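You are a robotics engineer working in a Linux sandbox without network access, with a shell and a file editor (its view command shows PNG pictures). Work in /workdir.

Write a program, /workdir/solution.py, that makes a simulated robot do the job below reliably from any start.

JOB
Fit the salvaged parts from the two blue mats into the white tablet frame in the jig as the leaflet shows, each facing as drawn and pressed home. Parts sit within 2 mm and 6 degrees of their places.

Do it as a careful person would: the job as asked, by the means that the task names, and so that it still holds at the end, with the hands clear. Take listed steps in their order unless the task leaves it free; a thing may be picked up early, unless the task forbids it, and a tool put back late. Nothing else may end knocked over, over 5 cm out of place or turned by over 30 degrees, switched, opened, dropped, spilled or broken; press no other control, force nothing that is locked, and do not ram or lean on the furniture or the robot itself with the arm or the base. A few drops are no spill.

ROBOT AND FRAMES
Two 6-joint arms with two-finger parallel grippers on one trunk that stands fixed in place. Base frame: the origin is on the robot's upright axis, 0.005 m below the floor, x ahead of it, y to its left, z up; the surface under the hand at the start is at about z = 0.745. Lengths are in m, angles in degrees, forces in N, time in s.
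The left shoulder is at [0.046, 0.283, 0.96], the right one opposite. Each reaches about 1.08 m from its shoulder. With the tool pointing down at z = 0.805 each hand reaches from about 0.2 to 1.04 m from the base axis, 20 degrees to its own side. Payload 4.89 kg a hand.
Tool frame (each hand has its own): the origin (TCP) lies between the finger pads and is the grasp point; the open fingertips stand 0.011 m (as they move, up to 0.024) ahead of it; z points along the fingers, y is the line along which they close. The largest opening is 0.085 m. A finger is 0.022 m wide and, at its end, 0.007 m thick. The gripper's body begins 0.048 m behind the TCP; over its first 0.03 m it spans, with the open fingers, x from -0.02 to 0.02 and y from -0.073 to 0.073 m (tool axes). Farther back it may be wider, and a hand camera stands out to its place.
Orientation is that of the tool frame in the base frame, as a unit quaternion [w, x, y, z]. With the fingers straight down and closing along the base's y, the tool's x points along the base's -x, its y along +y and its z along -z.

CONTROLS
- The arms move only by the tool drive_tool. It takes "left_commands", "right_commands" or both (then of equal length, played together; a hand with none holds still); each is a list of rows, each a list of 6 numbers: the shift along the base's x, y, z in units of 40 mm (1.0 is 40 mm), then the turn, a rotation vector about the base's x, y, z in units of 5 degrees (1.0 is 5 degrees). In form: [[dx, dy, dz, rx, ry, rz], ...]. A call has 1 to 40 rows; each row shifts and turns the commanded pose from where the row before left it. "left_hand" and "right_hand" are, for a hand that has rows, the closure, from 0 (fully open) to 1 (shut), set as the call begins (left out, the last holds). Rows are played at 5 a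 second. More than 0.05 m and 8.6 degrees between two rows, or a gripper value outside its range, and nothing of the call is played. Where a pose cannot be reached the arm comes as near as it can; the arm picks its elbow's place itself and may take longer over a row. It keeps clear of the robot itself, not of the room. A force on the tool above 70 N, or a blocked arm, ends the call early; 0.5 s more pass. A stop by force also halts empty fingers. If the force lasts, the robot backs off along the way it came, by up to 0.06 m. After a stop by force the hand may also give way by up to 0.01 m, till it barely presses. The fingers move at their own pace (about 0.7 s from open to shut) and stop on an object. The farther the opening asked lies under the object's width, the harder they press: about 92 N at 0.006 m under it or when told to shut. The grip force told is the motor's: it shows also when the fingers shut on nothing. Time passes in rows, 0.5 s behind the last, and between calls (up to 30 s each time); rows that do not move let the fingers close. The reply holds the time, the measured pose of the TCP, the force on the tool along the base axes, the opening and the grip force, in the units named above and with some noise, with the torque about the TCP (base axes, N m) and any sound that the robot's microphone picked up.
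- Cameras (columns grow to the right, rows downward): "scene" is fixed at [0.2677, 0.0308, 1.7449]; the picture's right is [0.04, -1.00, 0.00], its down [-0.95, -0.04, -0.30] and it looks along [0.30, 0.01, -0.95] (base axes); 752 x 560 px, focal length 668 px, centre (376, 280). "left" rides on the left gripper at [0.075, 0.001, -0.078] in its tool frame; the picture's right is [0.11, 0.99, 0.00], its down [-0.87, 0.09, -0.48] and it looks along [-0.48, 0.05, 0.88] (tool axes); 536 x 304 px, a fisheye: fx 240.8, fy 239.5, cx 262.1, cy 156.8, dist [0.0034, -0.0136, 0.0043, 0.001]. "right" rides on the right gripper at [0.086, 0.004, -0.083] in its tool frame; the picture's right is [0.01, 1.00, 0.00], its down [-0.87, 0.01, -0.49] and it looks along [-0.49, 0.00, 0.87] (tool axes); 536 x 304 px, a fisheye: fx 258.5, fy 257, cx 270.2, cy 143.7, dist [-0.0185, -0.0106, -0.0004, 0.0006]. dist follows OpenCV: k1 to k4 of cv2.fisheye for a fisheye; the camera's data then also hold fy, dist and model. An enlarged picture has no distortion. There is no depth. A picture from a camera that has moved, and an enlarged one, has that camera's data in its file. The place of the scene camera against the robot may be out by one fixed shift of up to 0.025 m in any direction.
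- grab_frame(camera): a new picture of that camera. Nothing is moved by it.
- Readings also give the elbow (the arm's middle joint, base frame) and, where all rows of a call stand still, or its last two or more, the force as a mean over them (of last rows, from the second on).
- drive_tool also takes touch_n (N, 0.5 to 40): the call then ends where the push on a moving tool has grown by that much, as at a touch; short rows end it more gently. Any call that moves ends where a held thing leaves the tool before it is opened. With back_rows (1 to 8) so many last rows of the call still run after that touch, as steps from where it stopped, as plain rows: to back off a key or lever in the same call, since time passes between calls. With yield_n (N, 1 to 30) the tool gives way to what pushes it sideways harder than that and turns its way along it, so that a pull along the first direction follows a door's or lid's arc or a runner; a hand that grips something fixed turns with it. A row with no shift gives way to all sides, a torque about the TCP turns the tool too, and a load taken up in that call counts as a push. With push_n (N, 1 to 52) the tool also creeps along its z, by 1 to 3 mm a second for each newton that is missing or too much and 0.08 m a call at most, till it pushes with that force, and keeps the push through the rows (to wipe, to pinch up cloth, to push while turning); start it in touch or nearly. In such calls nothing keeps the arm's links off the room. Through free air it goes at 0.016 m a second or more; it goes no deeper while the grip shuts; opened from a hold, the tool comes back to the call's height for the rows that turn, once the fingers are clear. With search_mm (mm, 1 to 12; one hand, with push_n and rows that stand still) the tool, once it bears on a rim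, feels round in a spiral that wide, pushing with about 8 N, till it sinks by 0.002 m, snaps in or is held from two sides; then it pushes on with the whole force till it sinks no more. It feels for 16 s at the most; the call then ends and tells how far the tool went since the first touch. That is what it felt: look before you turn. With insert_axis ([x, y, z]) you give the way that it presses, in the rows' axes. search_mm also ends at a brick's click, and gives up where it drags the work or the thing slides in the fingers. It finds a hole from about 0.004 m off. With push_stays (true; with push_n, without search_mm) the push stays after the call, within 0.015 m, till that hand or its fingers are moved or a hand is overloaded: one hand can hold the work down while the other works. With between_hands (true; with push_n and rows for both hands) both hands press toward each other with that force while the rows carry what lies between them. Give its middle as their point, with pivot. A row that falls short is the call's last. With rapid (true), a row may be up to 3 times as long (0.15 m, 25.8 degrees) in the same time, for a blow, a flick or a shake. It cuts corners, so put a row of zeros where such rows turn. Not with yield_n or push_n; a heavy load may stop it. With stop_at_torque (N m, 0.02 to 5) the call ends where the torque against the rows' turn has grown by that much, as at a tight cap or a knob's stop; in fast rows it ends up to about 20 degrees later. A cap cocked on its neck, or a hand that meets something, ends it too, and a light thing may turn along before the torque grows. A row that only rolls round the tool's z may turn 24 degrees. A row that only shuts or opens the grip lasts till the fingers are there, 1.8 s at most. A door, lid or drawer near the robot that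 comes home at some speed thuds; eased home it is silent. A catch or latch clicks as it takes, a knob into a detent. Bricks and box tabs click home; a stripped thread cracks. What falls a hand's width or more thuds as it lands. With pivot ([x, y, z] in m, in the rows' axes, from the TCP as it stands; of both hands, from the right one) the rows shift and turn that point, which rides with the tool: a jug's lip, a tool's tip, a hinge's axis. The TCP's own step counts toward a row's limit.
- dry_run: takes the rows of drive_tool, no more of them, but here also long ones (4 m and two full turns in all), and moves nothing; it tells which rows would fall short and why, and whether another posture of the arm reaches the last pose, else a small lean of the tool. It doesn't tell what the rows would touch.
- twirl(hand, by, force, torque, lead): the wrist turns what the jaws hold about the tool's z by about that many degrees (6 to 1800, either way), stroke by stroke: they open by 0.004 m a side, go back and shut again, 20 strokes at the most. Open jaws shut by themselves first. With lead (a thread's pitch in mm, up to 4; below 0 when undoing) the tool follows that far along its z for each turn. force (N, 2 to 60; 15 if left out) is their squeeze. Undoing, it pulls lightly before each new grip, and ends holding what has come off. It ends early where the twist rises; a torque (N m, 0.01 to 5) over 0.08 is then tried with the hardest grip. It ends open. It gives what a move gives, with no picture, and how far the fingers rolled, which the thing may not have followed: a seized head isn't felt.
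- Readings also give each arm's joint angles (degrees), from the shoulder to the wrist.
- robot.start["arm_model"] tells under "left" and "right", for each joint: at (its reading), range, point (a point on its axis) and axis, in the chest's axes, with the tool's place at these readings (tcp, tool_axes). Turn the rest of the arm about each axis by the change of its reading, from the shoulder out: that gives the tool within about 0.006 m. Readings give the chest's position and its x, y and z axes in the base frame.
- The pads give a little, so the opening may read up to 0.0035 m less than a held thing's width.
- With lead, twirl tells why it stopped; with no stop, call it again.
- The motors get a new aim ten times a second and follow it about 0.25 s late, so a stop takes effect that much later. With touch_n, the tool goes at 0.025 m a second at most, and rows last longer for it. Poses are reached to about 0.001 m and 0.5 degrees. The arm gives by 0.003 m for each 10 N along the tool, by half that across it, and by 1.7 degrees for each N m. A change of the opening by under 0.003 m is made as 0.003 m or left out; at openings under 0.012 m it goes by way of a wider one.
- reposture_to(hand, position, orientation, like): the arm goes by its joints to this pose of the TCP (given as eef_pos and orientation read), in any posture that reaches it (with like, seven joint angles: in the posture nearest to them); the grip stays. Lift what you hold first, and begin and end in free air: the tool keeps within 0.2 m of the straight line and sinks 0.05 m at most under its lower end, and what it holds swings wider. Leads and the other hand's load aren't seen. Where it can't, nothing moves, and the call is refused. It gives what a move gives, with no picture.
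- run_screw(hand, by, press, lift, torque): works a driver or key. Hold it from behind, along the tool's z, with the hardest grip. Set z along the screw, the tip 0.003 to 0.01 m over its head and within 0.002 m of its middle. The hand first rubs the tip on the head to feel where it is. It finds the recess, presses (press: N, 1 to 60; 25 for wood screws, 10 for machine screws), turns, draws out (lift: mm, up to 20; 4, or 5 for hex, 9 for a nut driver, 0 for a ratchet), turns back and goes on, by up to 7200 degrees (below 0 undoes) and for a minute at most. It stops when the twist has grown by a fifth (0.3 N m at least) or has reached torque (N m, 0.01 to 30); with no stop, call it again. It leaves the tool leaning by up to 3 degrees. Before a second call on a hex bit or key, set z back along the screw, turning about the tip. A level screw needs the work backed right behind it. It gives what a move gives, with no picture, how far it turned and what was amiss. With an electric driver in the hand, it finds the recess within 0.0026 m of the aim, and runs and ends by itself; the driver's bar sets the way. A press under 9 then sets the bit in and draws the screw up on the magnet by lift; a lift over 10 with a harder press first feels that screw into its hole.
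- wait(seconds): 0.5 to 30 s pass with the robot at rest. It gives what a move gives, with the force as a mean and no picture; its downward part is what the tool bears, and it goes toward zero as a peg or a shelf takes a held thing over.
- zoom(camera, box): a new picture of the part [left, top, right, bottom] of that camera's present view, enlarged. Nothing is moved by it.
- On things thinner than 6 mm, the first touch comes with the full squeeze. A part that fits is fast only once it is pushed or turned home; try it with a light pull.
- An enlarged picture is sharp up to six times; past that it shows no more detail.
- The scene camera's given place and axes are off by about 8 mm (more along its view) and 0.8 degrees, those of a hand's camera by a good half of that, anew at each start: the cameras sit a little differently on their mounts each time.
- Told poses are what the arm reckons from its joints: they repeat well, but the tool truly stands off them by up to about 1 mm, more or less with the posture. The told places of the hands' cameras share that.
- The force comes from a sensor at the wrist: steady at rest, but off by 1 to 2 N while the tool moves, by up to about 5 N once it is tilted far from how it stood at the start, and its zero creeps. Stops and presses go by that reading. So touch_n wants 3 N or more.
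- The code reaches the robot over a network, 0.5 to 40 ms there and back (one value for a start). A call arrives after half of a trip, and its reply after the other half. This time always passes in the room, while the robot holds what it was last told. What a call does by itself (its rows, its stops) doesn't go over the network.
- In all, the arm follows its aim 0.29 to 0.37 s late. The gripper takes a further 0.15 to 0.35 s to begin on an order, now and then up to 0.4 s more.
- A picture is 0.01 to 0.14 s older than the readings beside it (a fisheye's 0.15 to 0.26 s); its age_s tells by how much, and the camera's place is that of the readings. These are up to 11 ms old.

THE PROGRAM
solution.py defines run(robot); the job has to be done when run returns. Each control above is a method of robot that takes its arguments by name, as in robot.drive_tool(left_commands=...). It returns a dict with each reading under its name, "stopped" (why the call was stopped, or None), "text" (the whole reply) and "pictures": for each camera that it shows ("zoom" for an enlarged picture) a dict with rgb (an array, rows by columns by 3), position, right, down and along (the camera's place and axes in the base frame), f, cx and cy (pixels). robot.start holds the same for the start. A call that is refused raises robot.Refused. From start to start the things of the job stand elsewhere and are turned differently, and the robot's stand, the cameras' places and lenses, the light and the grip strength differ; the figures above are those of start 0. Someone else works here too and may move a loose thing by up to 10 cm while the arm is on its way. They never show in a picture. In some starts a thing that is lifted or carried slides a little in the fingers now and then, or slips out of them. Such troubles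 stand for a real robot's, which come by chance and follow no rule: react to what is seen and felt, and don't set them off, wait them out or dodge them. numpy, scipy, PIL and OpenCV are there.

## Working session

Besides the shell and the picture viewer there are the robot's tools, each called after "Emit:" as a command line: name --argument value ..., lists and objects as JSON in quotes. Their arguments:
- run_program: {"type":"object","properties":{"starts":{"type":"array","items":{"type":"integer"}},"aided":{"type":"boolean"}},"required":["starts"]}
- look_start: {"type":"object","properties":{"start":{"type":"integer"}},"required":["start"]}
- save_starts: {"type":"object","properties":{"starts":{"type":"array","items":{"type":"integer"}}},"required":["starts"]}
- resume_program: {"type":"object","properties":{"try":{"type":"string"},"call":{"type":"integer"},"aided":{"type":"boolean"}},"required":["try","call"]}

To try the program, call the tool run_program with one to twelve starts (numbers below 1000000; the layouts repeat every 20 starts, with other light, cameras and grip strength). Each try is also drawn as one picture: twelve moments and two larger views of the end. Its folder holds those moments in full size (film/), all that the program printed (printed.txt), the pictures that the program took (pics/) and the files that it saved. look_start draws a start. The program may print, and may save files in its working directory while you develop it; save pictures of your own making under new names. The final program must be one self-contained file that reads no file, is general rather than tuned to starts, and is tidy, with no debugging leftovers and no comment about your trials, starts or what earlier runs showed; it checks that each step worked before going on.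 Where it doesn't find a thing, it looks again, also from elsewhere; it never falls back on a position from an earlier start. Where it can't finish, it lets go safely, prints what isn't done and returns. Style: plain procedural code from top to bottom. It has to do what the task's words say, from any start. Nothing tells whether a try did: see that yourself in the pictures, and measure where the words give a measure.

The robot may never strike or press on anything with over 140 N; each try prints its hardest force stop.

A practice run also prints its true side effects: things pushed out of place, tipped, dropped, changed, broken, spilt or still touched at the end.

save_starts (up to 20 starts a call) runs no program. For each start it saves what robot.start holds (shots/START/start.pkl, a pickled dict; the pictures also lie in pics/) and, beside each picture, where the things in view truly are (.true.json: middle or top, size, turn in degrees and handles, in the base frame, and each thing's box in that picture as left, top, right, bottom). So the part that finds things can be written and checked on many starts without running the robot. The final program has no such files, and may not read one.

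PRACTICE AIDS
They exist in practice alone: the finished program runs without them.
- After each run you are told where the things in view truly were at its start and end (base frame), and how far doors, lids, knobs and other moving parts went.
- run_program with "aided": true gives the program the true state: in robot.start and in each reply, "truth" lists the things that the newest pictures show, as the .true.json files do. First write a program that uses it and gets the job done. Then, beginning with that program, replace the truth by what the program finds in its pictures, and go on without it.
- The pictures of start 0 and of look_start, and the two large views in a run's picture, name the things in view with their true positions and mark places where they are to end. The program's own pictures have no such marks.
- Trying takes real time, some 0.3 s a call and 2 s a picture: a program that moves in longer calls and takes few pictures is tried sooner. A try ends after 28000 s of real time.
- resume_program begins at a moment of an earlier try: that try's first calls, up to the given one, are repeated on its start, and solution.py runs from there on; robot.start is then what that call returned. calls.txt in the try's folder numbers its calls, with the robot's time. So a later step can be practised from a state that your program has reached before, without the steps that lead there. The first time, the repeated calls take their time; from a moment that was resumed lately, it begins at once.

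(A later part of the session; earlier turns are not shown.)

```bash
cd /workdir && cat > solution.py <<'EOF'
import numpy as np, pickle
def run(robot):
    print(robot.start.get('truth'))
    out=[]
    for box in ([390,55,650,325],[440,60,530,160],[490,90,590,190],[520,130,640,240],[410,120,500,200],[450,140,540,240],[500,180,620,290],[390,160,500,260],[470,230,560,320]):
        r=robot.zoom(camera='scene',box=box)
        print(r['text'][:300], {k:(v if k!='rgb' else v.shape) for k,v in r['pictures']['zoom'].items()})
    r=robot.zoom(camera='right',box=[200,50,400,200])
    print(r['text'], {k:(v if k!='rgb' else v.shape) for k,v in r['pictures']['zoom'].items()}, list(r.keys()))
    r=robot.drive_tool(right_commands=[[0,0,0.2,0,0,0]])
    print(r['text'], list(r.keys()), list(r['pictures'].keys()))
    r=robot.grab_frame(camera='right')
    print(r['text'], list(r.keys()), list(r['pictures'].keys()))
EOF
```

```text
(no output)
```

Emit:
run_program --starts '[1]' --aided true

```text
start 1: the program ran to its end; ended at 1 s after 12 calls; force stops 0; side effects: none; picture: runs/002_start1/film.png
truly, at the start (base frame, m): flat tablet battery middle [0.715, 0.561, 0.757], turned -103.0 degrees; flat tablet battery middle [0.707, 0.466, 0.757], turned -79.0 degrees; black tablet speaker middle [0.521, 0.514, 0.757], turned -86.0 degrees; black tablet speaker middle [0.8, -0.007, 0.756], turned -9.0 degrees; green main board middle [0.599, 0.515, 0.757], turned 121.0 degrees; teal charging board middle [0.517, 0.569, 0.756], turned 154.0 degrees; long shield can middle [0.73, -0.017, 0.755], turned 66.0 degrees; square shield can middle [0.747, -0.068, 0.755], turned 117.0 degrees; orange flex link middle [0.662, -0.034, 0.755], turned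 -109.0 degrees; white headphone jack middle [0.592, -0.045, 0.757], turned 112.0 degrees; gold aerial block middle [0.75, -0.13, 0.756], turned -80.0 degrees; camera module middle [0.675, -0.119, 0.757], turned -79.0 degrees; red buzzer motor middle [0.605, -0.118, 0.756], turned -79.0 degrees; narrow blue board middle [0.817, -0.095, 0.755], turned -96.0 degrees; grey side key middle [0.517, 0.455, 0.757], turned -90.0 degrees; blue parts mat middle [0.705, -0.075, 0.749], turned -79.0 degrees
truly, at the end (base frame, m): flat tablet battery middle [0.715, 0.561, 0.757], turned -103.0 degrees; flat tablet battery middle [0.707, 0.466, 0.757], turned -79.0 degrees; black tablet speaker middle [0.521, 0.514, 0.757], turned -86.0 degrees; black tablet speaker middle [0.8, -0.007, 0.756], turned -9.0 degrees; green main board middle [0.599, 0.515, 0.757], turned 121.0 degrees; teal charging board middle [0.517, 0.569, 0.756], turned 154.0 degrees; long shield can middle [0.73, -0.017, 0.755], turned 66.0 degrees; square shield can middle [0.747, -0.068, 0.755], turned 117.0 degrees; orange flex link middle [0.662, -0.034, 0.755], turned -109.0 degrees; white headphone jack middle [0.592, -0.045, 0.757], turned 112.0 degrees; gold aerial block middle [0.75, -0.13, 0.756], turned -80.0 degrees; camera module middle [0.675, -0.119, 0.757], turned -79.0 degrees; red buzzer motor middle [0.605, -0.118, 0.756], turned -79.0 degrees; narrow blue board middle [0.817, -0.095, 0.755], turned -96.0 degrees; grey side key middle [0.517, 0.455, 0.757], turned -90.0 degrees; blue parts mat middle [0.705, -0.075, 0.749], turned -79.0 degrees
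right': array([ 0.9573, -0.2892,  0.    ]), 'down': array([-0.227 , -0.7514, -0.6195]), 'along': array([ 0.1792,  0.5931, -0.785 ]), 'f': 2914.8, 'cx': -560.7, 'cy': 509.1, 'age_s': 0.099, 'rgb': (560, 752, 3)}
5.60 times; it has an f, cx and cy of its own {'position': array([ 0.5218, -0.345 ,  1.5691]), 'right': array([ 0.9573, -0.2892,  0.    ]), 'down': array([-0.227 , -0.7514, -0.6195]), 'along': array([ 0.1792,  0.5931, -0.785 ]), 'f': 3206.3, 'cx': -10.4, 'cy': 672.0, 'age_s': 0.052, 'rgb': (560, 752, 3)}
6.22 times; it has an f, cx and cy of its own {'position': array([ 0.5218, -0.345 ,  1.5691]), 'right': array([ 0.9573, -0.2892,  0.    ]), 'down': array([-0.227 , -0.7514, -0.6195]), 'along': array([ 0.1792,  0.5931, -0.785 ]), 'f': 3562.5, 'cx': -488.9, 'cy': 311.1, 'age_s': 0.062, 'rgb': (560, 752, 3)}
2.32 times; it has an f, cx and cy of its own {'position': array([ 0.4573, -0.1514,  1.0798]), 'right': array([-0.0376,  0.9992, -0.0062]), 'down': array([0.9028, 0.0365, 0.4286]), 'along': array([ 0.4284,  0.0106, -0.9035]), 'f': 571.8, 'cx': 155.3, 'cy': 330.1, 'age_s': 0.19, 'rgb': (536, 536, 3)} ['stopped', 'text', '2.32 times; it has an f, cx and cy of its own', 'truth', 'pictures']
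time: 1.1
left_eef_pos: [0.5426, 0.3657, 1.0608]
left_orientation: [0.001, 0.0, 1.0, 0.0]
left_force: [0.0, -0.1, 0.0]
left_wrist_torque: [0.01, -0.01, -0.01]
left_gripper_width: 0.0851
left_grasp_force: 0.1
left_joint angles: [-9.6, -2.3, 0.0, 104.3, 102.2, 90.0, -9.6]
left_elbow: [0.0451, 0.41, 1.3848]
right_eef_pos: [0.5408, -0.1468, 1.0089]
right_orientation: [0.0, 0.0, 1.0, 0.0]
right_force: [0.4, -0.5, -0.6]
right_wrist_torque: [0.08, 0.07, -0.02]
right_gripper_width: 0.0851
right_grasp_force: 0.0
right_joint angles: [15.6, 9.0, 0.0, 100.2, 109.2, 90.0, 15.6]
right_elbow: [0.122, -0.3952, 1.3801]
right joints allow a turn about the tool's z of: [160.0, -190.0]
chest position: [0.0001, 0.0001, 0.9601]
chest axes: [[1.0, 0.0, 0.0], [0.0, 1.0, 0.0], [0.0, 0.0, 1.0]] ['stopped', 'text', 'time', 'left_eef_pos', 'left_orientation', 'left_force', 'left_wrist_torque', 'left_gripper_width', 'left_grasp_force', 'left_joint angles', 'left_elbow', 'right_eef_pos', 'right_orientation', 'right_force', 'right_wrist_torque', 'right_gripper_width', 'right_grasp_force', 'right_joint angles', 'right_elbow', "right joints allow a turn about the tool's z of", 'chest position', 'chest axes', 'truth', 'pictures'] []
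taken ['stopped', 'text', 'taken', 'truth', 'pictures'] ['right']
```

Emit:
look_start --start 12

```text
time: 0.0
left_eef_pos: [0.5382, 0.1556, 1.0148]
left_orientation: [-0.001, 0.0, 1.0, 0.0]
left_force: [0.0, 0.0, 0.0]
left_wrist_torque: [0.0, 0.0, 0.0]
left_gripper_width: 0.0851
left_grasp_force: 0.1
left_joint angles: [14.7, 7.9, 0.0, 100.6, 108.3, 90.0, 14.7]
left_elbow: [0.1149, 0.3978, 1.3811]
right_eef_pos: [0.6908, -0.4118, 0.9999]
right_orientation: [0.001, 0.001, 1.0, 0.0]
right_force: [0.0, 0.0, 0.0]
right_wrist_torque: [0.0, 0.0, 0.0]
right_gripper_width: 0.0851
right_grasp_force: 0.0
right_joint angles: [-11.5, 19.6, 0.0, 88.0, 107.7, 90.0, -11.4]
right_elbow: [0.2009, -0.4421, 1.36]
chest position: [0.0001, 0.0, 0.96]
chest axes: [[1.0, -0.0004, 0.0], [0.0004, 1.0, 0.0], [0.0, 0.0, 1.0]]
pictures: runs/003_start12/pics/000_scene.png, runs/003_start12/pics/000_right.png, runs/003_start12/pics/000_left.png
```

```bash
cd /workdir && ls runs/002_start1 runs/002_start1/*/ ; cat runs/002_start1/calls.txt; head -c 1500 runs/002_start1/printed.txt
```

```text
runs/002_start1:
calls.txt
film
film.png
pics
printed.txt
solution.py

runs/002_start1/film/:
00_0s.png
01_0s.png
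02_0s.png
03_0s.png
04_0s.png
05_0s.png
06_1s.png
07_1s.png
08_1s.png
09_1s.png
10_1s.png
11_1s.png

runs/002_start1/pics/:
000_left.json
000_left.png
000_right.json
000_right.png
000_scene.json
000_scene.png
001_zoom.json
001_zoom.png
002_zoom.json
002_zoom.png
003_zoom.json
003_zoom.png
004_zoom.json
004_zoom.png
005_zoom.json
005_zoom.png
006_zoom.json
006_zoom.png
007_zoom.json
007_zoom.png
008_zoom.json
008_zoom.png
009_zoom.json
009_zoom.png
010_zoom.json
010_zoom.png
012_right.json
012_right.png
1 0.0 s zoom
2 0.1 s zoom
3 0.1 s zoom
4 0.1 s zoom
5 0.1 s zoom
6 0.1 s zoom
7 0.1 s zoom
8 0.2 s zoom
9 0.2 s zoom
10 0.2 s zoom
11 1.1 s drive_tool
12 1.1 s grab_frame
[{'name': 'flat tablet battery', 'centre': [0.715, 0.561, 0.757], 'size': [0.055, 0.097, 0.004], 'yaw': -103.0, 'tilt': 0, 'foot_top_z': [0.755, 0.759]}, {'name': 'flat tablet battery', 'centre': [0.707, 0.466, 0.757], 'size': [0.055, 0.097, 0.004], 'yaw': -79.0, 'tilt': 0, 'foot_top_z': [0.755, 0.759]}, {'name': 'black tablet speaker', 'centre': [0.521, 0.514, 0.757], 'size': [0.019, 0.039, 0.005], 'yaw': -86.0, 'tilt': 0, 'foot_top_z': [0.755, 0.76]}, {'name': 'black tablet speaker', 'centre': [0.8, -0.007, 0.756], 'size': [0.019, 0.039, 0.005], 'yaw': -9.0, 'tilt': 0, 'foot_top_z': [0.754, 0.759]}, {'name': 'green main board', 'centre': [0.599, 0.515, 0.757], 'size': [0.117, 0.027, 0.004], 'yaw': 121.0, 'tilt': 0, 'foot_top_z': [0.755, 0.759]}, {'name': 'teal charging board', 'centre': [0.517, 0.569, 0.756], 'size': [0.039, 0.019, 0.003], 'yaw': 154.0, 'tilt': 0, 'foot_top_z': [0.755, 0.758]}, {'name': 'long shield can', 'centre': [0.73, -0.017, 0.755], 'size': [0.025, 0.018, 0.003], 'yaw': 66.0, 'tilt': 0, 'foot_top_z': [0.754, 0.756]}, {'name': 'square shield can', 'centre': [0.747, -0.068, 0.755], 'size':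 [0.018, 0.018, 0.003], 'yaw': 117.0, 'tilt': 0, 'foot_top_z': [0.754, 0.756]}, {'name': 'orange flex link', 'centre': [0.662, -0.034, 0.755], 'size': [0.039, 0.012, 0.003], 'yaw': -109.0, 'tilt': 0, 'foot_top_z': [0.754, 0.757]}, {'name': 'white headphone jack', 'centre': [0.592, -0.045, 0.757], 'size': [0.016, 0.009, 0.005], 'yaw': 112.0, 'tilt': 0, 'foot_top_z': [0.7
```

View /workdir/runs/002_start1/film.png

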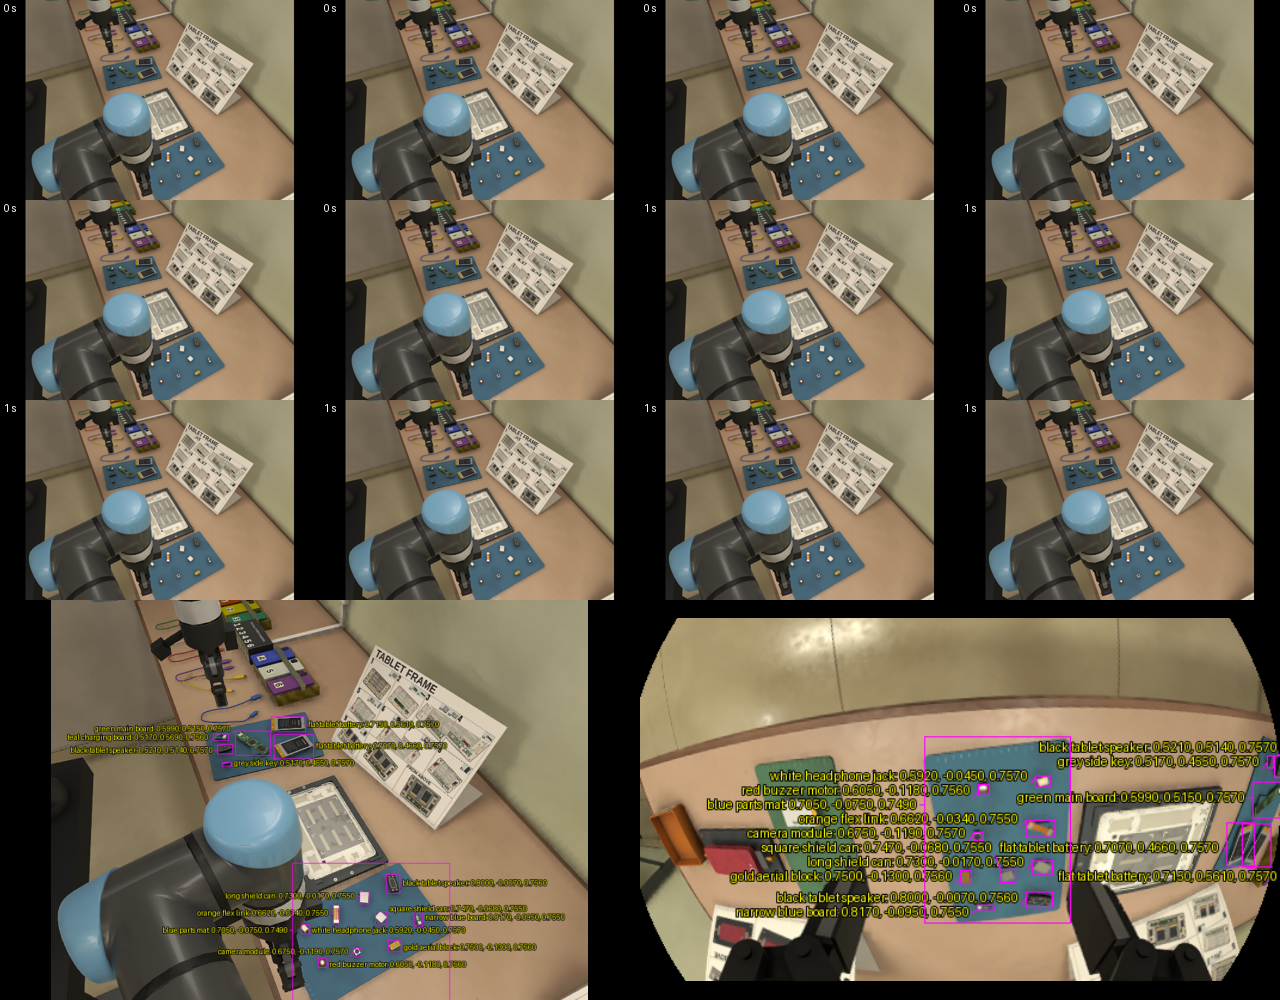

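```bash
cd /workdir && python3 -c "
import cv2,json,numpy as np
W,H=2000,1600
src=np.float32([[1207-752,64],[1391-752,178],[1289-752,322],[1145-752,197]])
Hm=cv2.getPerspectiveTransform(np.float32([[0,0],[W,0],[W,H],[0,H]]),src)
c0=json.load(open('runs/002_start1/pics/000_scene.json'))
out=np.zeros((H,W,3),np.uint8)
for i in range(1,10):
    c=json.load(open(f'runs/002_start1/pics/{i:03d}_zoom.json')); im=cv2.imread(f'runs/002_start1/pics/{i:03d}_zoom.png')
    k=c['f']/c0['f']
    A=np.array([[k,0,c['cx']-k*c0['cx']],[0,k,c['cy']-k*c0['cy']],[0,0,1]])
    w=cv2.warpPerspective(im,A@Hm,(W,H),flags=cv2.WARP_INVERSE_MAP|cv2.INTER_CUBIC)
    m=cv2.warpPerspective(np.ones(im.shape[:2],np.uint8),A@Hm,(W,H),flags=cv2.WARP_INVERSE_MAP|cv2.INTER_NEAREST)
    m=cv2.erode(m,np.ones((7,7)))>0
    out[m]=w[m]
cv2.imwrite('/tmp/leaf.png',out)
"
```

```text
(no output)
```

View /tmp/leaf.png

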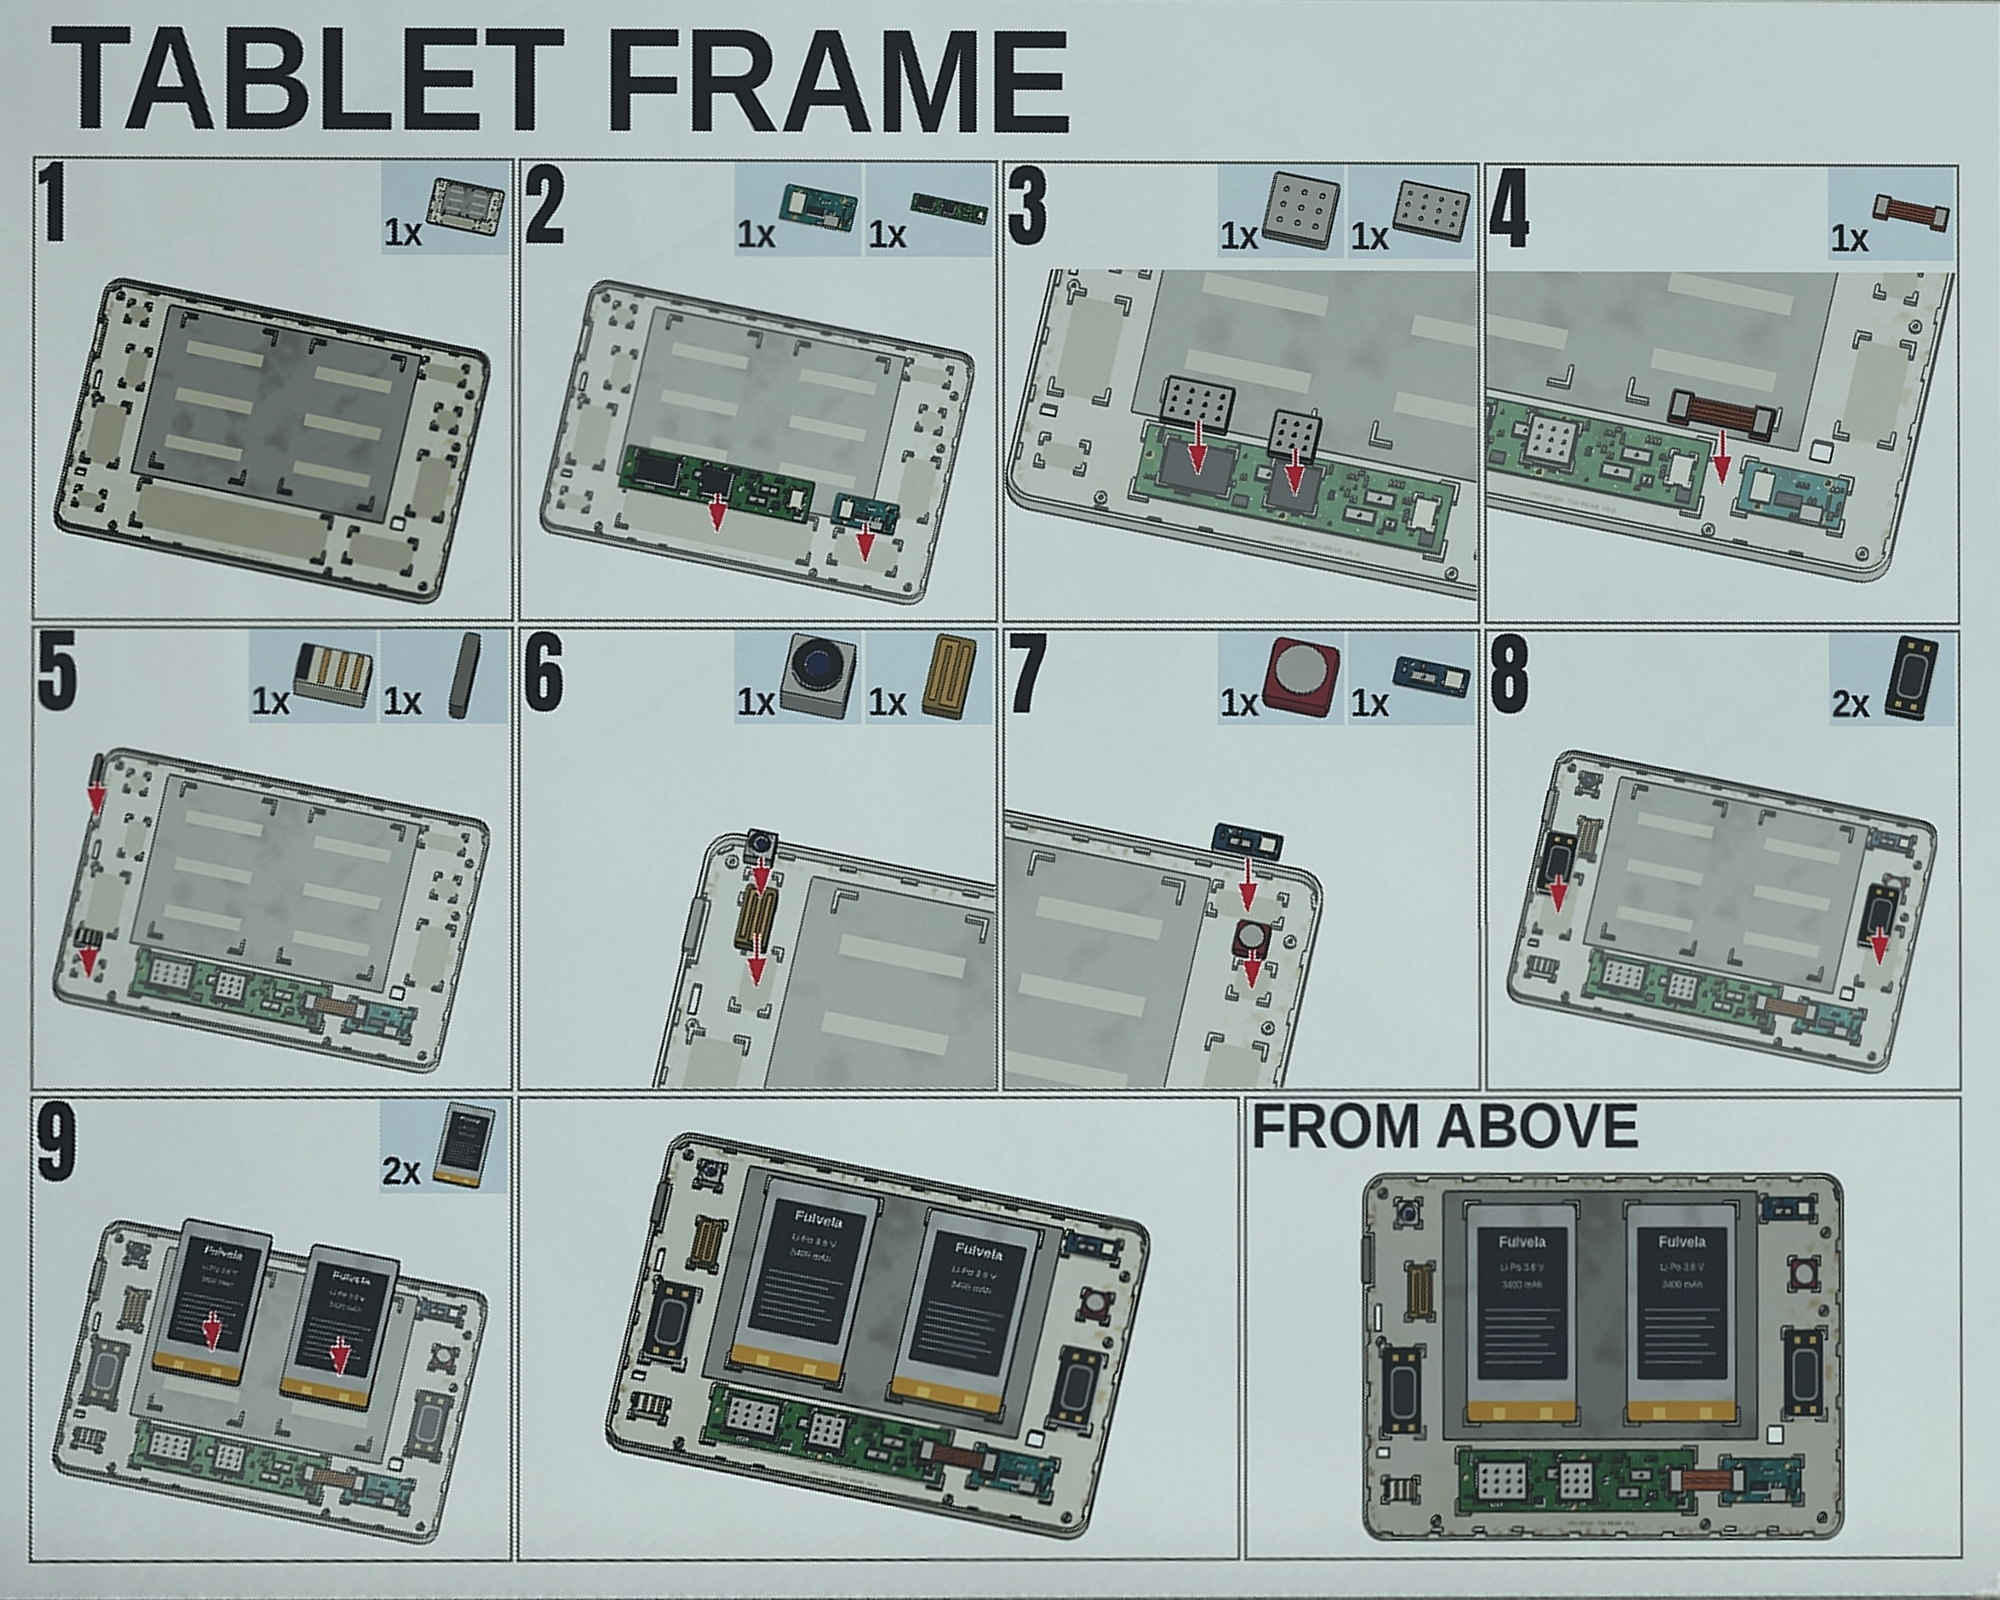

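```bash
cd /workdir && mkdir -p dev && cat > dev/tr.py <<'EOF'
import json,pickle
def truth(s):
    seen={}
    for c in ['scene','left','right']:
        t=json.load(open(f'/workdir/shots/{s}/pics/000_{c}.true.json'))
        for x in t['things']:
            x.pop('box',None); seen[json.dumps(x)]=x
    return list(seen.values())
EOF
cd dev; python3 -c "
from tr import *
import collections
D=collections.defaultdict(list)
for s in range(20):
    for x in truth(s): D[x['name']].append((s,x))
for n,l in D.items():
    print(n,len(l),'tilt',set(x['tilt'] for s,x in l),'size',[ (min(x['size'][i] for s,x in l),max(x['size'][i] for s,x in l)) for i in range(3)])
    print('   ',[int(x['yaw']) for s,x in l])
import numpy as np
P=np.array([x['centre'] for l in D.values() for s,x in l if 'mat' not in x['name'] and x['name']!='white battery']);print(P.min(0),P.max(0))
from scipy.spatial.transform import Rotation as R
for s in range(0,20,2):
    d=pickle.load(open(f'../shots/{s}/start.pkl','rb'))
    o=''
    for h in ['left','right']:
        q=d[h+'_orientation'];T=R.from_quat(q[1:]+q[:1]).as_matrix();p=d['pictures'][h]
        o+=f\"{np.round(T.T@(p['position']-d[h+'_eef_pos']),3)} {np.round(T.T@p['along'],2)} {p['f']} {p['rgb'].shape[:2]} {p.get('model')} |\"
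    print(o)
"
cat > base.py <<'EOF'
import numpy as np, cv2, pickle, time
from scipy.spatial.transform import Rotation as Rot
DOWN=np.diag([-1.,1.,-1.])
S={}
LOG=[]
def rz(a): return Rot.from_euler('z',a,degrees=True).as_matrix()
def ry(a): return Rot.from_euler('y',a,degrees=True).as_matrix()
def rx(a): return Rot.from_euler('x',a,degrees=True).as_matrix()
def pose(h):
    r=S['r'];q=r[h+'_orientation']
    return np.array(r[h+'_eef_pos']),Rot.from_quat([q[1],q[2],q[3],q[0]]).as_matrix()
def drive(h,rows,grip=None,**k):
    a={h+'_commands':[list(map(float,r)) for r in rows]}
    if grip is not None:a[h+'_hand']=float(grip)
    S['r']=S['robot'].drive_tool(**a,**k)
    if S['r']['stopped']:print('STOP',S['r']['stopped'])
    return S['r']
def move(h,p,R=None,grip=None,step=0.035,still=1,**k):
    p0,R0=pose(h)
    d=np.array(p)-p0
    v=np.zeros(3) if R is None else Rot.from_matrix(R@R0.T).as_rotvec(degrees=True)
    n=int(max(1,np.ceil(np.linalg.norm(d)/step),np.ceil(np.linalg.norm(v)/8)))
    rows=[list(d/n/0.04)+list(v/n/5)]*n+[[0]*6]*still
    return drive(h,rows,grip,**k)
def init(robot):
    S['robot']=robot;S['r']=robot.start
    for h in('left','right'):
        p,R=pose(h);c=robot.start['pictures'][h]
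        S[h]=dict(t=R.T@(c['position']-p),R=R.T@np.array([c['right'],c['down'],c['along']]).T,c=c)
def zoom_at(h,P,half,tag=''):
    p,R=pose(h);m=S[h];c=m['c']
    v=m['R'].T@(R.T@(np.array(P)-p)-m['t'])
    r=np.hypot(v[0],v[1]);th=np.arctan2(r,v[2]);k=c['dist']
    td=th*(1+k[0]*th**2+k[1]*th**4+k[2]*th**6+k[3]*th**8)
    u=c['cx']+c['f']*td*v[0]/max(r,1e-9);w=c['cy']+c['fy']*td*v[1]/max(r,1e-9)
    e=c['f']*np.arctan(half/np.linalg.norm(v))
    box=[max(0,u-e),max(0,w-e),min(536,u+e),min(304,w+e)]
    r=S['robot'].zoom(camera=h,box=[int(round(b)) for b in box])
    z=r['pictures']['zoom'];z.update(hand=h,tcp=p,tool=R,tag=tag,aim=np.array(P),box=box,width=S['r'][h+'_gripper_width'],truth=r.get('truth'))
    LOG.append(z)
    return z
def look_from(h,P,dist,yaw,tilt,grip=None):
    R=rz(yaw)@ry(tilt)@DOWN;m=S[h]
    cam=np.array(P)-dist*(R@m['R'][:,2])
    move(h,cam-R@m['t'],R,grip=grip,still=2)
def dump():
    pickle.dump(LOG,open('log.pkl','wb'))
def things(r=None):
    return (r or S['robot'].start)['truth']
EOF
cat > e1.py <<'EOF'
def run(robot):
    init(robot)
    F=np.array([0.675,0.012,0.76])
    move('left',[0.55,0.35,1.0])
    h='right'
    for yaw,tilt,d in[(0,28,0.32),(0,0,0.3),(60,10,0.3),(120,10,0.3),(-60,10,0.3),(0,28,0.22)]:
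        if yaw==-60: look_from(h,F,d,0,tilt)
        look_from(h,F,d,yaw,tilt);zoom_at(h,F,0.14,'frame')
    for dx in(-0.045,0.045):
        for dy in(-0.085,0,0.085):
            P=F+[dx,dy,0]
            look_from(h,P,0.2,0,28);zoom_at(h,P,0.055,'tile')
    for t in things():
        if t['centre'][1]<0 and 'mat' not in t['name']:
            look_from(h,t['centre'],0.2,0,28);zoom_at(h,t['centre'],0.03,t['name'])
    h='left'
    for t in things():
        if t['centre'][1]>0 and 'mat' not in t['name']:
            look_from(h,t['centre'],0.2,0,28);zoom_at(h,t['centre'],max(0.03,max(t['size'])*0.56),t['name'])
    dump()
EOF
cat base.py e1.py > ../solution.py
```

```text
flat tablet battery 40 tilt {0} size [(0.052, 0.059), (0.093, 0.105), (0.004, 0.004)]
    [109, -87, -103, -79, -53, -94, 105, -81, 113, 73, 76, -78, 78, 108, 129, 122, 97, 71, -113, -89, -68, 86, -100, 109, -65, 82, -71, -58, -120, 62, 85, -87, 72, 102, 79, -109, -74, 106, 75, 88]
black tablet speaker 40 tilt {0} size [(0.019, 0.021), (0.037, 0.042), (0.005, 0.005)]
    [97, 67, -86, -9, -64, -17, -75, 12, 73, 1, -53, 10, -96, -90, -27, -51, 60, 1, 41, -86, -59, 68, -47, -8, 70, 100, 127, 82, 101, 108, 120, -30, -82, -106, -5, -89, -88, -80, 89, -90]
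green main board 20 tilt {0} size [(0.112, 0.127), (0.026, 0.03), (0.004, 0.004)]
    [69, 121, 100, -91, 86, 92, 92, -69, -86, 55, -96, 74, 107, 96, -83, -97, -104, 83, -77, 65]
teal charging board 20 tilt {0} size [(0.037, 0.042), (0.019, 0.021), (0.003, 0.003)]
    [-89, 154, 174, -163, -1, 15, 90, -165, 171, -158, -120, -168, -80, -63, 83, -2, -67, -4, 50, -109]
long shield can 20 tilt {0} size [(0.024, 0.027), (0.017, 0.019), (0.002, 0.003)]
    [138, 66, -86, 90, 84, -76, -64, 88, 103, -57, -124, -129, 99, -72, 112, 42, -58, -90, 92, -92]
square shield can 20 tilt {0} size [(0.017, 0.019), (0.017, 0.019), (0.002, 0.003)]
    [-76, 117, -97, -93, 103, -112, 67, -86, 102, -113, 53, -118, -62, -62, 107, 33, 135, 70, 75, -80]
orange flex link 20 tilt {0, 3, 4, 6} size [(0.037, 0.042), (0.011, 0.013), (0.003, 0.003)]
    [-81, -109, -84, -81, 99, -110, -84, -88, -96, 96, -105, -91, -94, -89, -84, -112, -44, -96, -72, 86]
white headphone jack 20 tilt {0} size [(0.015, 0.017), (0.009, 0.01), (0.005, 0.006)]
    [-81, 112, -108, -81, 86, -83, 92, -102, -117, 119, -105, -96, -87, 95, 93, 52, -61, -82, -116, 80]
gold aerial block 20 tilt {0} size [(0.011, 0.013), (0.022, 0.025), (0.003, 0.004)]
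    [-81, -80, -83, 120, -24, -83, 109, 151, -95, 114, -93, -96, -95, 92, -86, 85, -34, 2, 138, -83]
camera module 20 tilt {0} size [(0.01, 0.012), (0.01, 0.012), (0.006, 0.007)]
    [106, -79, -91, -74, 76, -83, -86, 78, 81, 105, -105, -111, -90, -89, -99, 49, -82, -96, -103, 86]
red buzzer motor 20 tilt {0} size [(0.012, 0.014), (0.012, 0.014), (0.005, 0.005)]
    [126, -79, 97, -93, 85, -83, -105, -87, -96, 104, -105, -110, -95, -74, 82, 53, -61, 53, 47, 86]
narrow blue board 20 tilt {0} size [(0.024, 0.027), (0.009, 0.011), (0.003, 0.003)]
    [90, -96, -83, -81, -26, -83, -59, -159, -96, -87, -105, 89, -95, 92, 90, -118, -61, 167, 149, 71]
grey side key 20 tilt {0} size [(0.004, 0.004), (0.02, 0.022), (0.005, 0.006)]
    [-92, -90, -80, -65, 119, -86, -88, 106, 90, -97, -93, 139, -89, -74, -99, -102, -127, -101, -86, 81]
blue parts mat 14 tilt {0} size [(0.177, 0.222), (0.271, 0.314), (0.01, 0.012)]
    [-95, -79, -86, -82, -93, -72, -89, -74, -99, -118, -103, -101, -103, 81]
green parts mat 3 tilt {0} size [(0.13, 0.141), (0.269, 0.281), (0.01, 0.011)]
    [-79, -77, -64]
bare tablet frame 2 tilt {0} size [(0.241, 0.25), (0.164, 0.171), (0.006, 0.006)]
    [-87, -69]
white battery 1 tilt {0} size [(0.058, 0.058), (0.042, 0.042), (0.005, 0.005)]
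    [-105]
[ 0.354 -0.484  0.744] [0.824 0.574 0.763]
[ 0.074  0.001 -0.079] [-0.48  0.05  0.88] 240.8 (304, 536) fisheye |[ 0.086  0.003 -0.082] [-0.49  0.    0.87] 258.5 (304, 536) fisheye |
[ 0.085 -0.005 -0.084] [-0.45  0.04  0.89] 243.1 (304, 536) fisheye |[ 0.077  0.003 -0.077] [-0.49  0.02  0.87] 252.0 (304, 536) fisheye |
[ 0.075  0.003 -0.079] [-0.45 -0.03  0.89] 258.9 (304, 536) fisheye |[ 0.078 -0.005 -0.081] [-0.39  0.03  0.92] 245.6 (304, 536) fisheye |
[ 0.085 -0.006 -0.082] [-0.47 -0.02  0.88] 238.4 (304, 536) fisheye |[ 0.08  -0.002 -0.081] [-0.4   0.07  0.92] 239.9 (304, 536) fisheye |
[ 0.079  0.004 -0.079] [-0.5   0.03  0.87] 242.9 (304, 536) fisheye |[ 0.083 -0.001 -0.082] [-0.47  0.05  0.88] 246.4 (304, 536) fisheye |
[ 0.077  0.002 -0.08 ] [-0.38  0.03  0.93] 250.4 (304, 536) fisheye |[ 0.077 -0.001 -0.075] [-0.49 -0.06  0.87] 243.7 (304, 536) fisheye |
[ 0.082 -0.001 -0.077] [-0.39  0.    0.92] 242.4 (304, 536) fisheye |[ 0.079 -0.007 -0.078] [-0.5  -0.05  0.87] 250.7 (304, 536) fisheye |
[ 0.078  0.001 -0.077] [-0.4  -0.03  0.92] 225.4 (304, 536) fisheye |[ 0.079  0.003 -0.081] [-0.46 -0.04  0.89] 230.3 (304, 536) fisheye |
[ 0.079  0.001 -0.082] [-0.41 -0.07  0.91] 245.9 (304, 536) fisheye |[ 0.084 -0.005 -0.079] [-0.4   0.01  0.92] 244.3 (304, 536) fisheye |
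[ 0.077  0.001 -0.079] [-0.44 -0.06  0.9 ] 247.7 (304, 536) fisheye |[ 0.076  0.    -0.077] [-0.36  0.06  0.93] 264.3 (304, 536) fisheye |
```

Emit:
run_program --starts '[0]' --aided true

```text
start 0: the program ran to its end; ended at 62 s after 56 calls; force stops 0; side effects: none; picture: runs/004_start0/film.png
truly, at the start (base frame, m): flat tablet battery middle [0.741, 0.346, 0.758], turned 109.0 degrees; flat tablet battery middle [0.739, 0.238, 0.758], turned -87.0 degrees; black tablet speaker middle [0.564, 0.373, 0.758], turned 97.0 degrees; black tablet speaker middle [0.555, 0.302, 0.758], turned 67.0 degrees; green main board middle [0.638, 0.292, 0.758], turned 69.0 degrees; teal charging board middle [0.71, -0.238, 0.758], turned -89.0 degrees; long shield can middle [0.639, -0.236, 0.758], turned 138.0 degrees; square shield can middle [0.642, -0.303, 0.758], turned -76.0 degrees; orange flex link middle [0.567, -0.257, 0.758], turned -81.0 degrees; white headphone jack middle [0.502, -0.267, 0.759], turned -81.0 degrees; gold aerial block middle [0.656, -0.363, 0.758], turned -81.0 degrees; camera module middle [0.579, -0.349, 0.76], turned 106.0 degrees; red buzzer motor middle [0.51, -0.342, 0.759], turned 126.0 degrees; narrow blue board middle [0.725, -0.338, 0.758], turned 90.0 degrees; grey side key middle [0.548, 0.236, 0.758], turned -92.0 degrees; blue parts mat middle [0.659, 0.295, 0.75], turned -95.0 degrees
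truly, at the end (base frame, m): flat tablet battery middle [0.741, 0.346, 0.758], turned 109.0 degrees; flat tablet battery middle [0.739, 0.238, 0.758], turned -87.0 degrees; black tablet speaker middle [0.564, 0.373, 0.758], turned 97.0 degrees; black tablet speaker middle [0.555, 0.302, 0.758], turned 67.0 degrees; green main board middle [0.638, 0.292, 0.758], turned 69.0 degrees; teal charging board middle [0.71, -0.238, 0.758], turned -89.0 degrees; long shield can middle [0.639, -0.236, 0.758], turned 138.0 degrees; square shield can middle [0.642, -0.303, 0.758], turned -76.0 degrees; orange flex link middle [0.567, -0.257, 0.758], turned -81.0 degrees; white headphone jack middle [0.502, -0.267, 0.759], turned -81.0 degrees; gold aerial block middle [0.656, -0.363, 0.758], turned -81.0 degrees; camera module middle [0.579, -0.349, 0.76], turned 106.0 degrees; red buzzer motor middle [0.51, -0.342, 0.759], turned 126.0 degrees; narrow blue board middle [0.725, -0.338, 0.758], turned 90.0 degrees; grey side key middle [0.548, 0.236, 0.758], turned -92.0 degrees; blue parts mat middle [0.659, 0.295, 0.75], turned -95.0 degrees
```

```bash
cd /workdir; ls . runs runs/004_start0; cat runs/004_start0/printed.txt
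```

```text
.:
dev
pics
runs
shots
solution.py
start0

runs:
002_start1
003_start12
004_start0

runs/004_start0:
calls.txt
film
film.png
log.pkl
pics
printed.txt
solution.py
```

```bash
cd /workdir && cat > dev/viz.py <<'EOF'
import cv2,numpy as np,pickle
def mont(ims,cols,fn='/tmp/v.png',size=None,labels=None):
    out=[]
    for i,im in enumerate(ims):
        im=np.clip(im,0,255).astype(np.uint8)
        if im.ndim==2: im=np.dstack([im]*3)
        if size: 
            k=min(size[0]/im.shape[1],size[1]/im.shape[0]); im=cv2.resize(im,None,fx=k,fy=k,interpolation=cv2.INTER_AREA if k<1 else cv2.INTER_CUBIC)
        im=np.ascontiguousarray(im)
        if labels: cv2.putText(im,str(labels[i]),(2,12),0,0.42,(255,255,0),1)
        out.append(im)
    H=max(i.shape[0] for i in out);W=max(i.shape[1] for i in out)
    rows=(len(out)+cols-1)//cols
    M=np.zeros((rows*H,cols*W,3),np.uint8)
    for i,im in enumerate(out): M[i//cols*H:i//cols*H+im.shape[0],i%cols*W:i%cols*W+im.shape[1]]=im
    cv2.imwrite(fn,M[...,::-1])
EOF
cd dev; python3 -c "
from viz import *
L=pickle.load(open('../runs/004_start0/log.pkl','rb'))
for z in L: print(z['tag'],z['rgb'].shape,z['f'],z['cx'],z['cy'],z['box'])
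mont([z['rgb'] for z in L[:6]],3,'/tmp/a.png')
mont([L[i]['rgb'][::-1,::-1] for i in(11,10,9,8,7,6)],3,'/tmp/b.png')
mont([z['rgb'][::-1,::-1] for z in L[12:]],5,'/tmp/c.png',size=(400,400))
"
```

```text
frame (536, 536, 3) 562.2 267.0 267.0 [np.float64(163.67854171012792), np.float64(37.399250598361704), np.float64(376.8571264642959), np.float64(250.57783535252966)]
frame (536, 536, 3) 525.4 268.4 271.1 [np.float64(157.12368811643083), np.float64(29.779407580802058), np.float64(382.76458104690664), np.float64(255.42030051127784)]
frame (536, 536, 3) 522.7 267.0 267.0 [np.float64(157.2284762798763), np.float64(30.662088618401327), np.float64(383.6281573266856), np.float64(257.0617696652106)]
frame (536, 536, 3) 525.9 269.8 265.6 [np.float64(156.93673912081684), np.float64(31.723427538744176), np.float64(382.1928997494075), np.float64(256.9795881673348)]
frame (536, 536, 3) 518.9 262.9 268.4 [np.float64(158.50005377969126), np.float64(30.45593290419778), np.float64(384.6247348597975), np.float64(256.5806139843041)]
frame (536, 536, 3) 355.4 272.1 263.4 [np.float64(121.9000263210119), 0, np.float64(415.09307770635894), np.float64(290.66467294220126)]
tile (536, 536, 3) 939.3 266.6 268.6 [np.float64(201.4649886068325), np.float64(74.4082046523755), np.float64(340.2609370288914), np.float64(213.20415307443443)]
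tile (536, 536, 3) 939.3 268.6 268.6 [np.float64(200.95079215304006), np.float64(74.1350211983451), np.float64(339.48805523097985), np.float64(212.67228427628493)]
tile (536, 536, 3) 932.4 268.6 266.6 [np.float64(200.3900675361682), np.float64(74.26002539280768), np.float64(339.78271186676284), np.float64(213.6526697234023)]
tile (536, 536, 3) 946.4 264.6 266.6 [np.float64(202.04737455660808), np.float64(74.70916317164297), np.float64(340.18472355964224), np.float64(212.84651217467712)]
tile (536, 536, 3) 921.3 181.0 260.5 [np.float64(222.80173748069603), np.float64(76.01394413792521), np.float64(361.40915538048387), np.float64(214.62136203771308)]
tile (536, 536, 3) 818.9 -170.1 256.1 [np.float64(323.08992372952116), np.float64(83.90908831228928), np.float64(448.3986829852255), np.float64(209.2178475679936)]
teal charging board (536, 536, 3) 1762.2 266.0 269.2 [np.float64(231.71555207195487), np.float64(104.97337994657144), np.float64(308.55012803960665), np.float64(181.80795591422324)]
long shield can (536, 536, 3) 1762.2 266.0 269.2 [np.float64(231.54152549930467), np.float64(105.16277606960308), np.float64(308.68929270096515), np.float64(182.3105432712636)]
square shield can (536, 536, 3) 1762.2 266.0 269.2 [np.float64(232.09509942816095), np.float64(104.78918005579875), np.float64(308.95137567433125), np.float64(181.6454563019691)]
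orange flex link (536, 536, 3) 1759.2 272.5 262.3 [np.float64(231.15758831541223), np.float64(105.80245131066843), np.float64(308.12116076604593), np.float64(182.76602376130214)]
white headphone jack (536, 536, 3) 1747.0 262.3 262.3 [np.float64(232.38846525333622), np.float64(105.56549065776467), np.float64(309.59555263668415), np.float64(182.77257804111264)]
gold aerial block (536, 536, 3) 1762.2 272.5 269.2 [np.float64(231.4780789170688), np.float64(104.87048644140202), np.float64(308.49991681002825), np.float64(181.8923243343615)]
camera module (536, 536, 3) 1762.2 266.0 269.2 [np.float64(232.1382189052286), np.float64(104.94545809946543), np.float64(308.8959752608885), np.float64(181.70321445512536)]
red buzzer motor (536, 536, 3) 1762.2 266.0 269.2 [np.float64(232.11888628805428), np.float64(105.01747427730594), np.float64(309.3546116715939), np.float64(182.2531996608455)]
narrow blue board (536, 536, 3) 1747.0 276.2 269.2 [np.float64(230.35135337929256), np.float64(104.66757637786762), np.float64(307.5422279944666), np.float64(181.85845099304166)]
flat tablet battery (536, 536, 3) 945.5 261.5 264.8 [np.float64(198.71458550090205), np.float64(92.58713596415379), np.float64(327.8683059750413), np.float64(221.74085643829306)]
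flat tablet battery (536, 536, 3) 946.4 270.6 269.1 [np.float64(196.95411757470998), np.float64(91.84204949097152), np.float64(325.8798647709377), np.float64(220.76779668719917)]
black tablet speaker (536, 536, 3) 1756.1 268.8 259.0 [np.float64(226.3208044735326), np.float64(122.00294572312899), np.float64(297.8922098673402), np.float64(193.57435111693664)]
black tablet speaker (536, 536, 3) 1756.1 268.8 266.4 [np.float64(226.1823180643255), np.float64(121.16632132150515), np.float64(298.00528866663456), np.float64(192.98929192381416)]
green main board (536, 536, 3) 774.9 271.9 270.9 [np.float64(184.2538448386817), np.float64(78.98966094182101), np.float64(338.465203183666), np.float64(233.20101928680532)]
grey side key (536, 536, 3) 1756.1 265.0 266.4 [np.float64(226.80956745990824), np.float64(121.02256859213782), np.float64(298.29219291018813), np.float64(192.5051940424177)]
```

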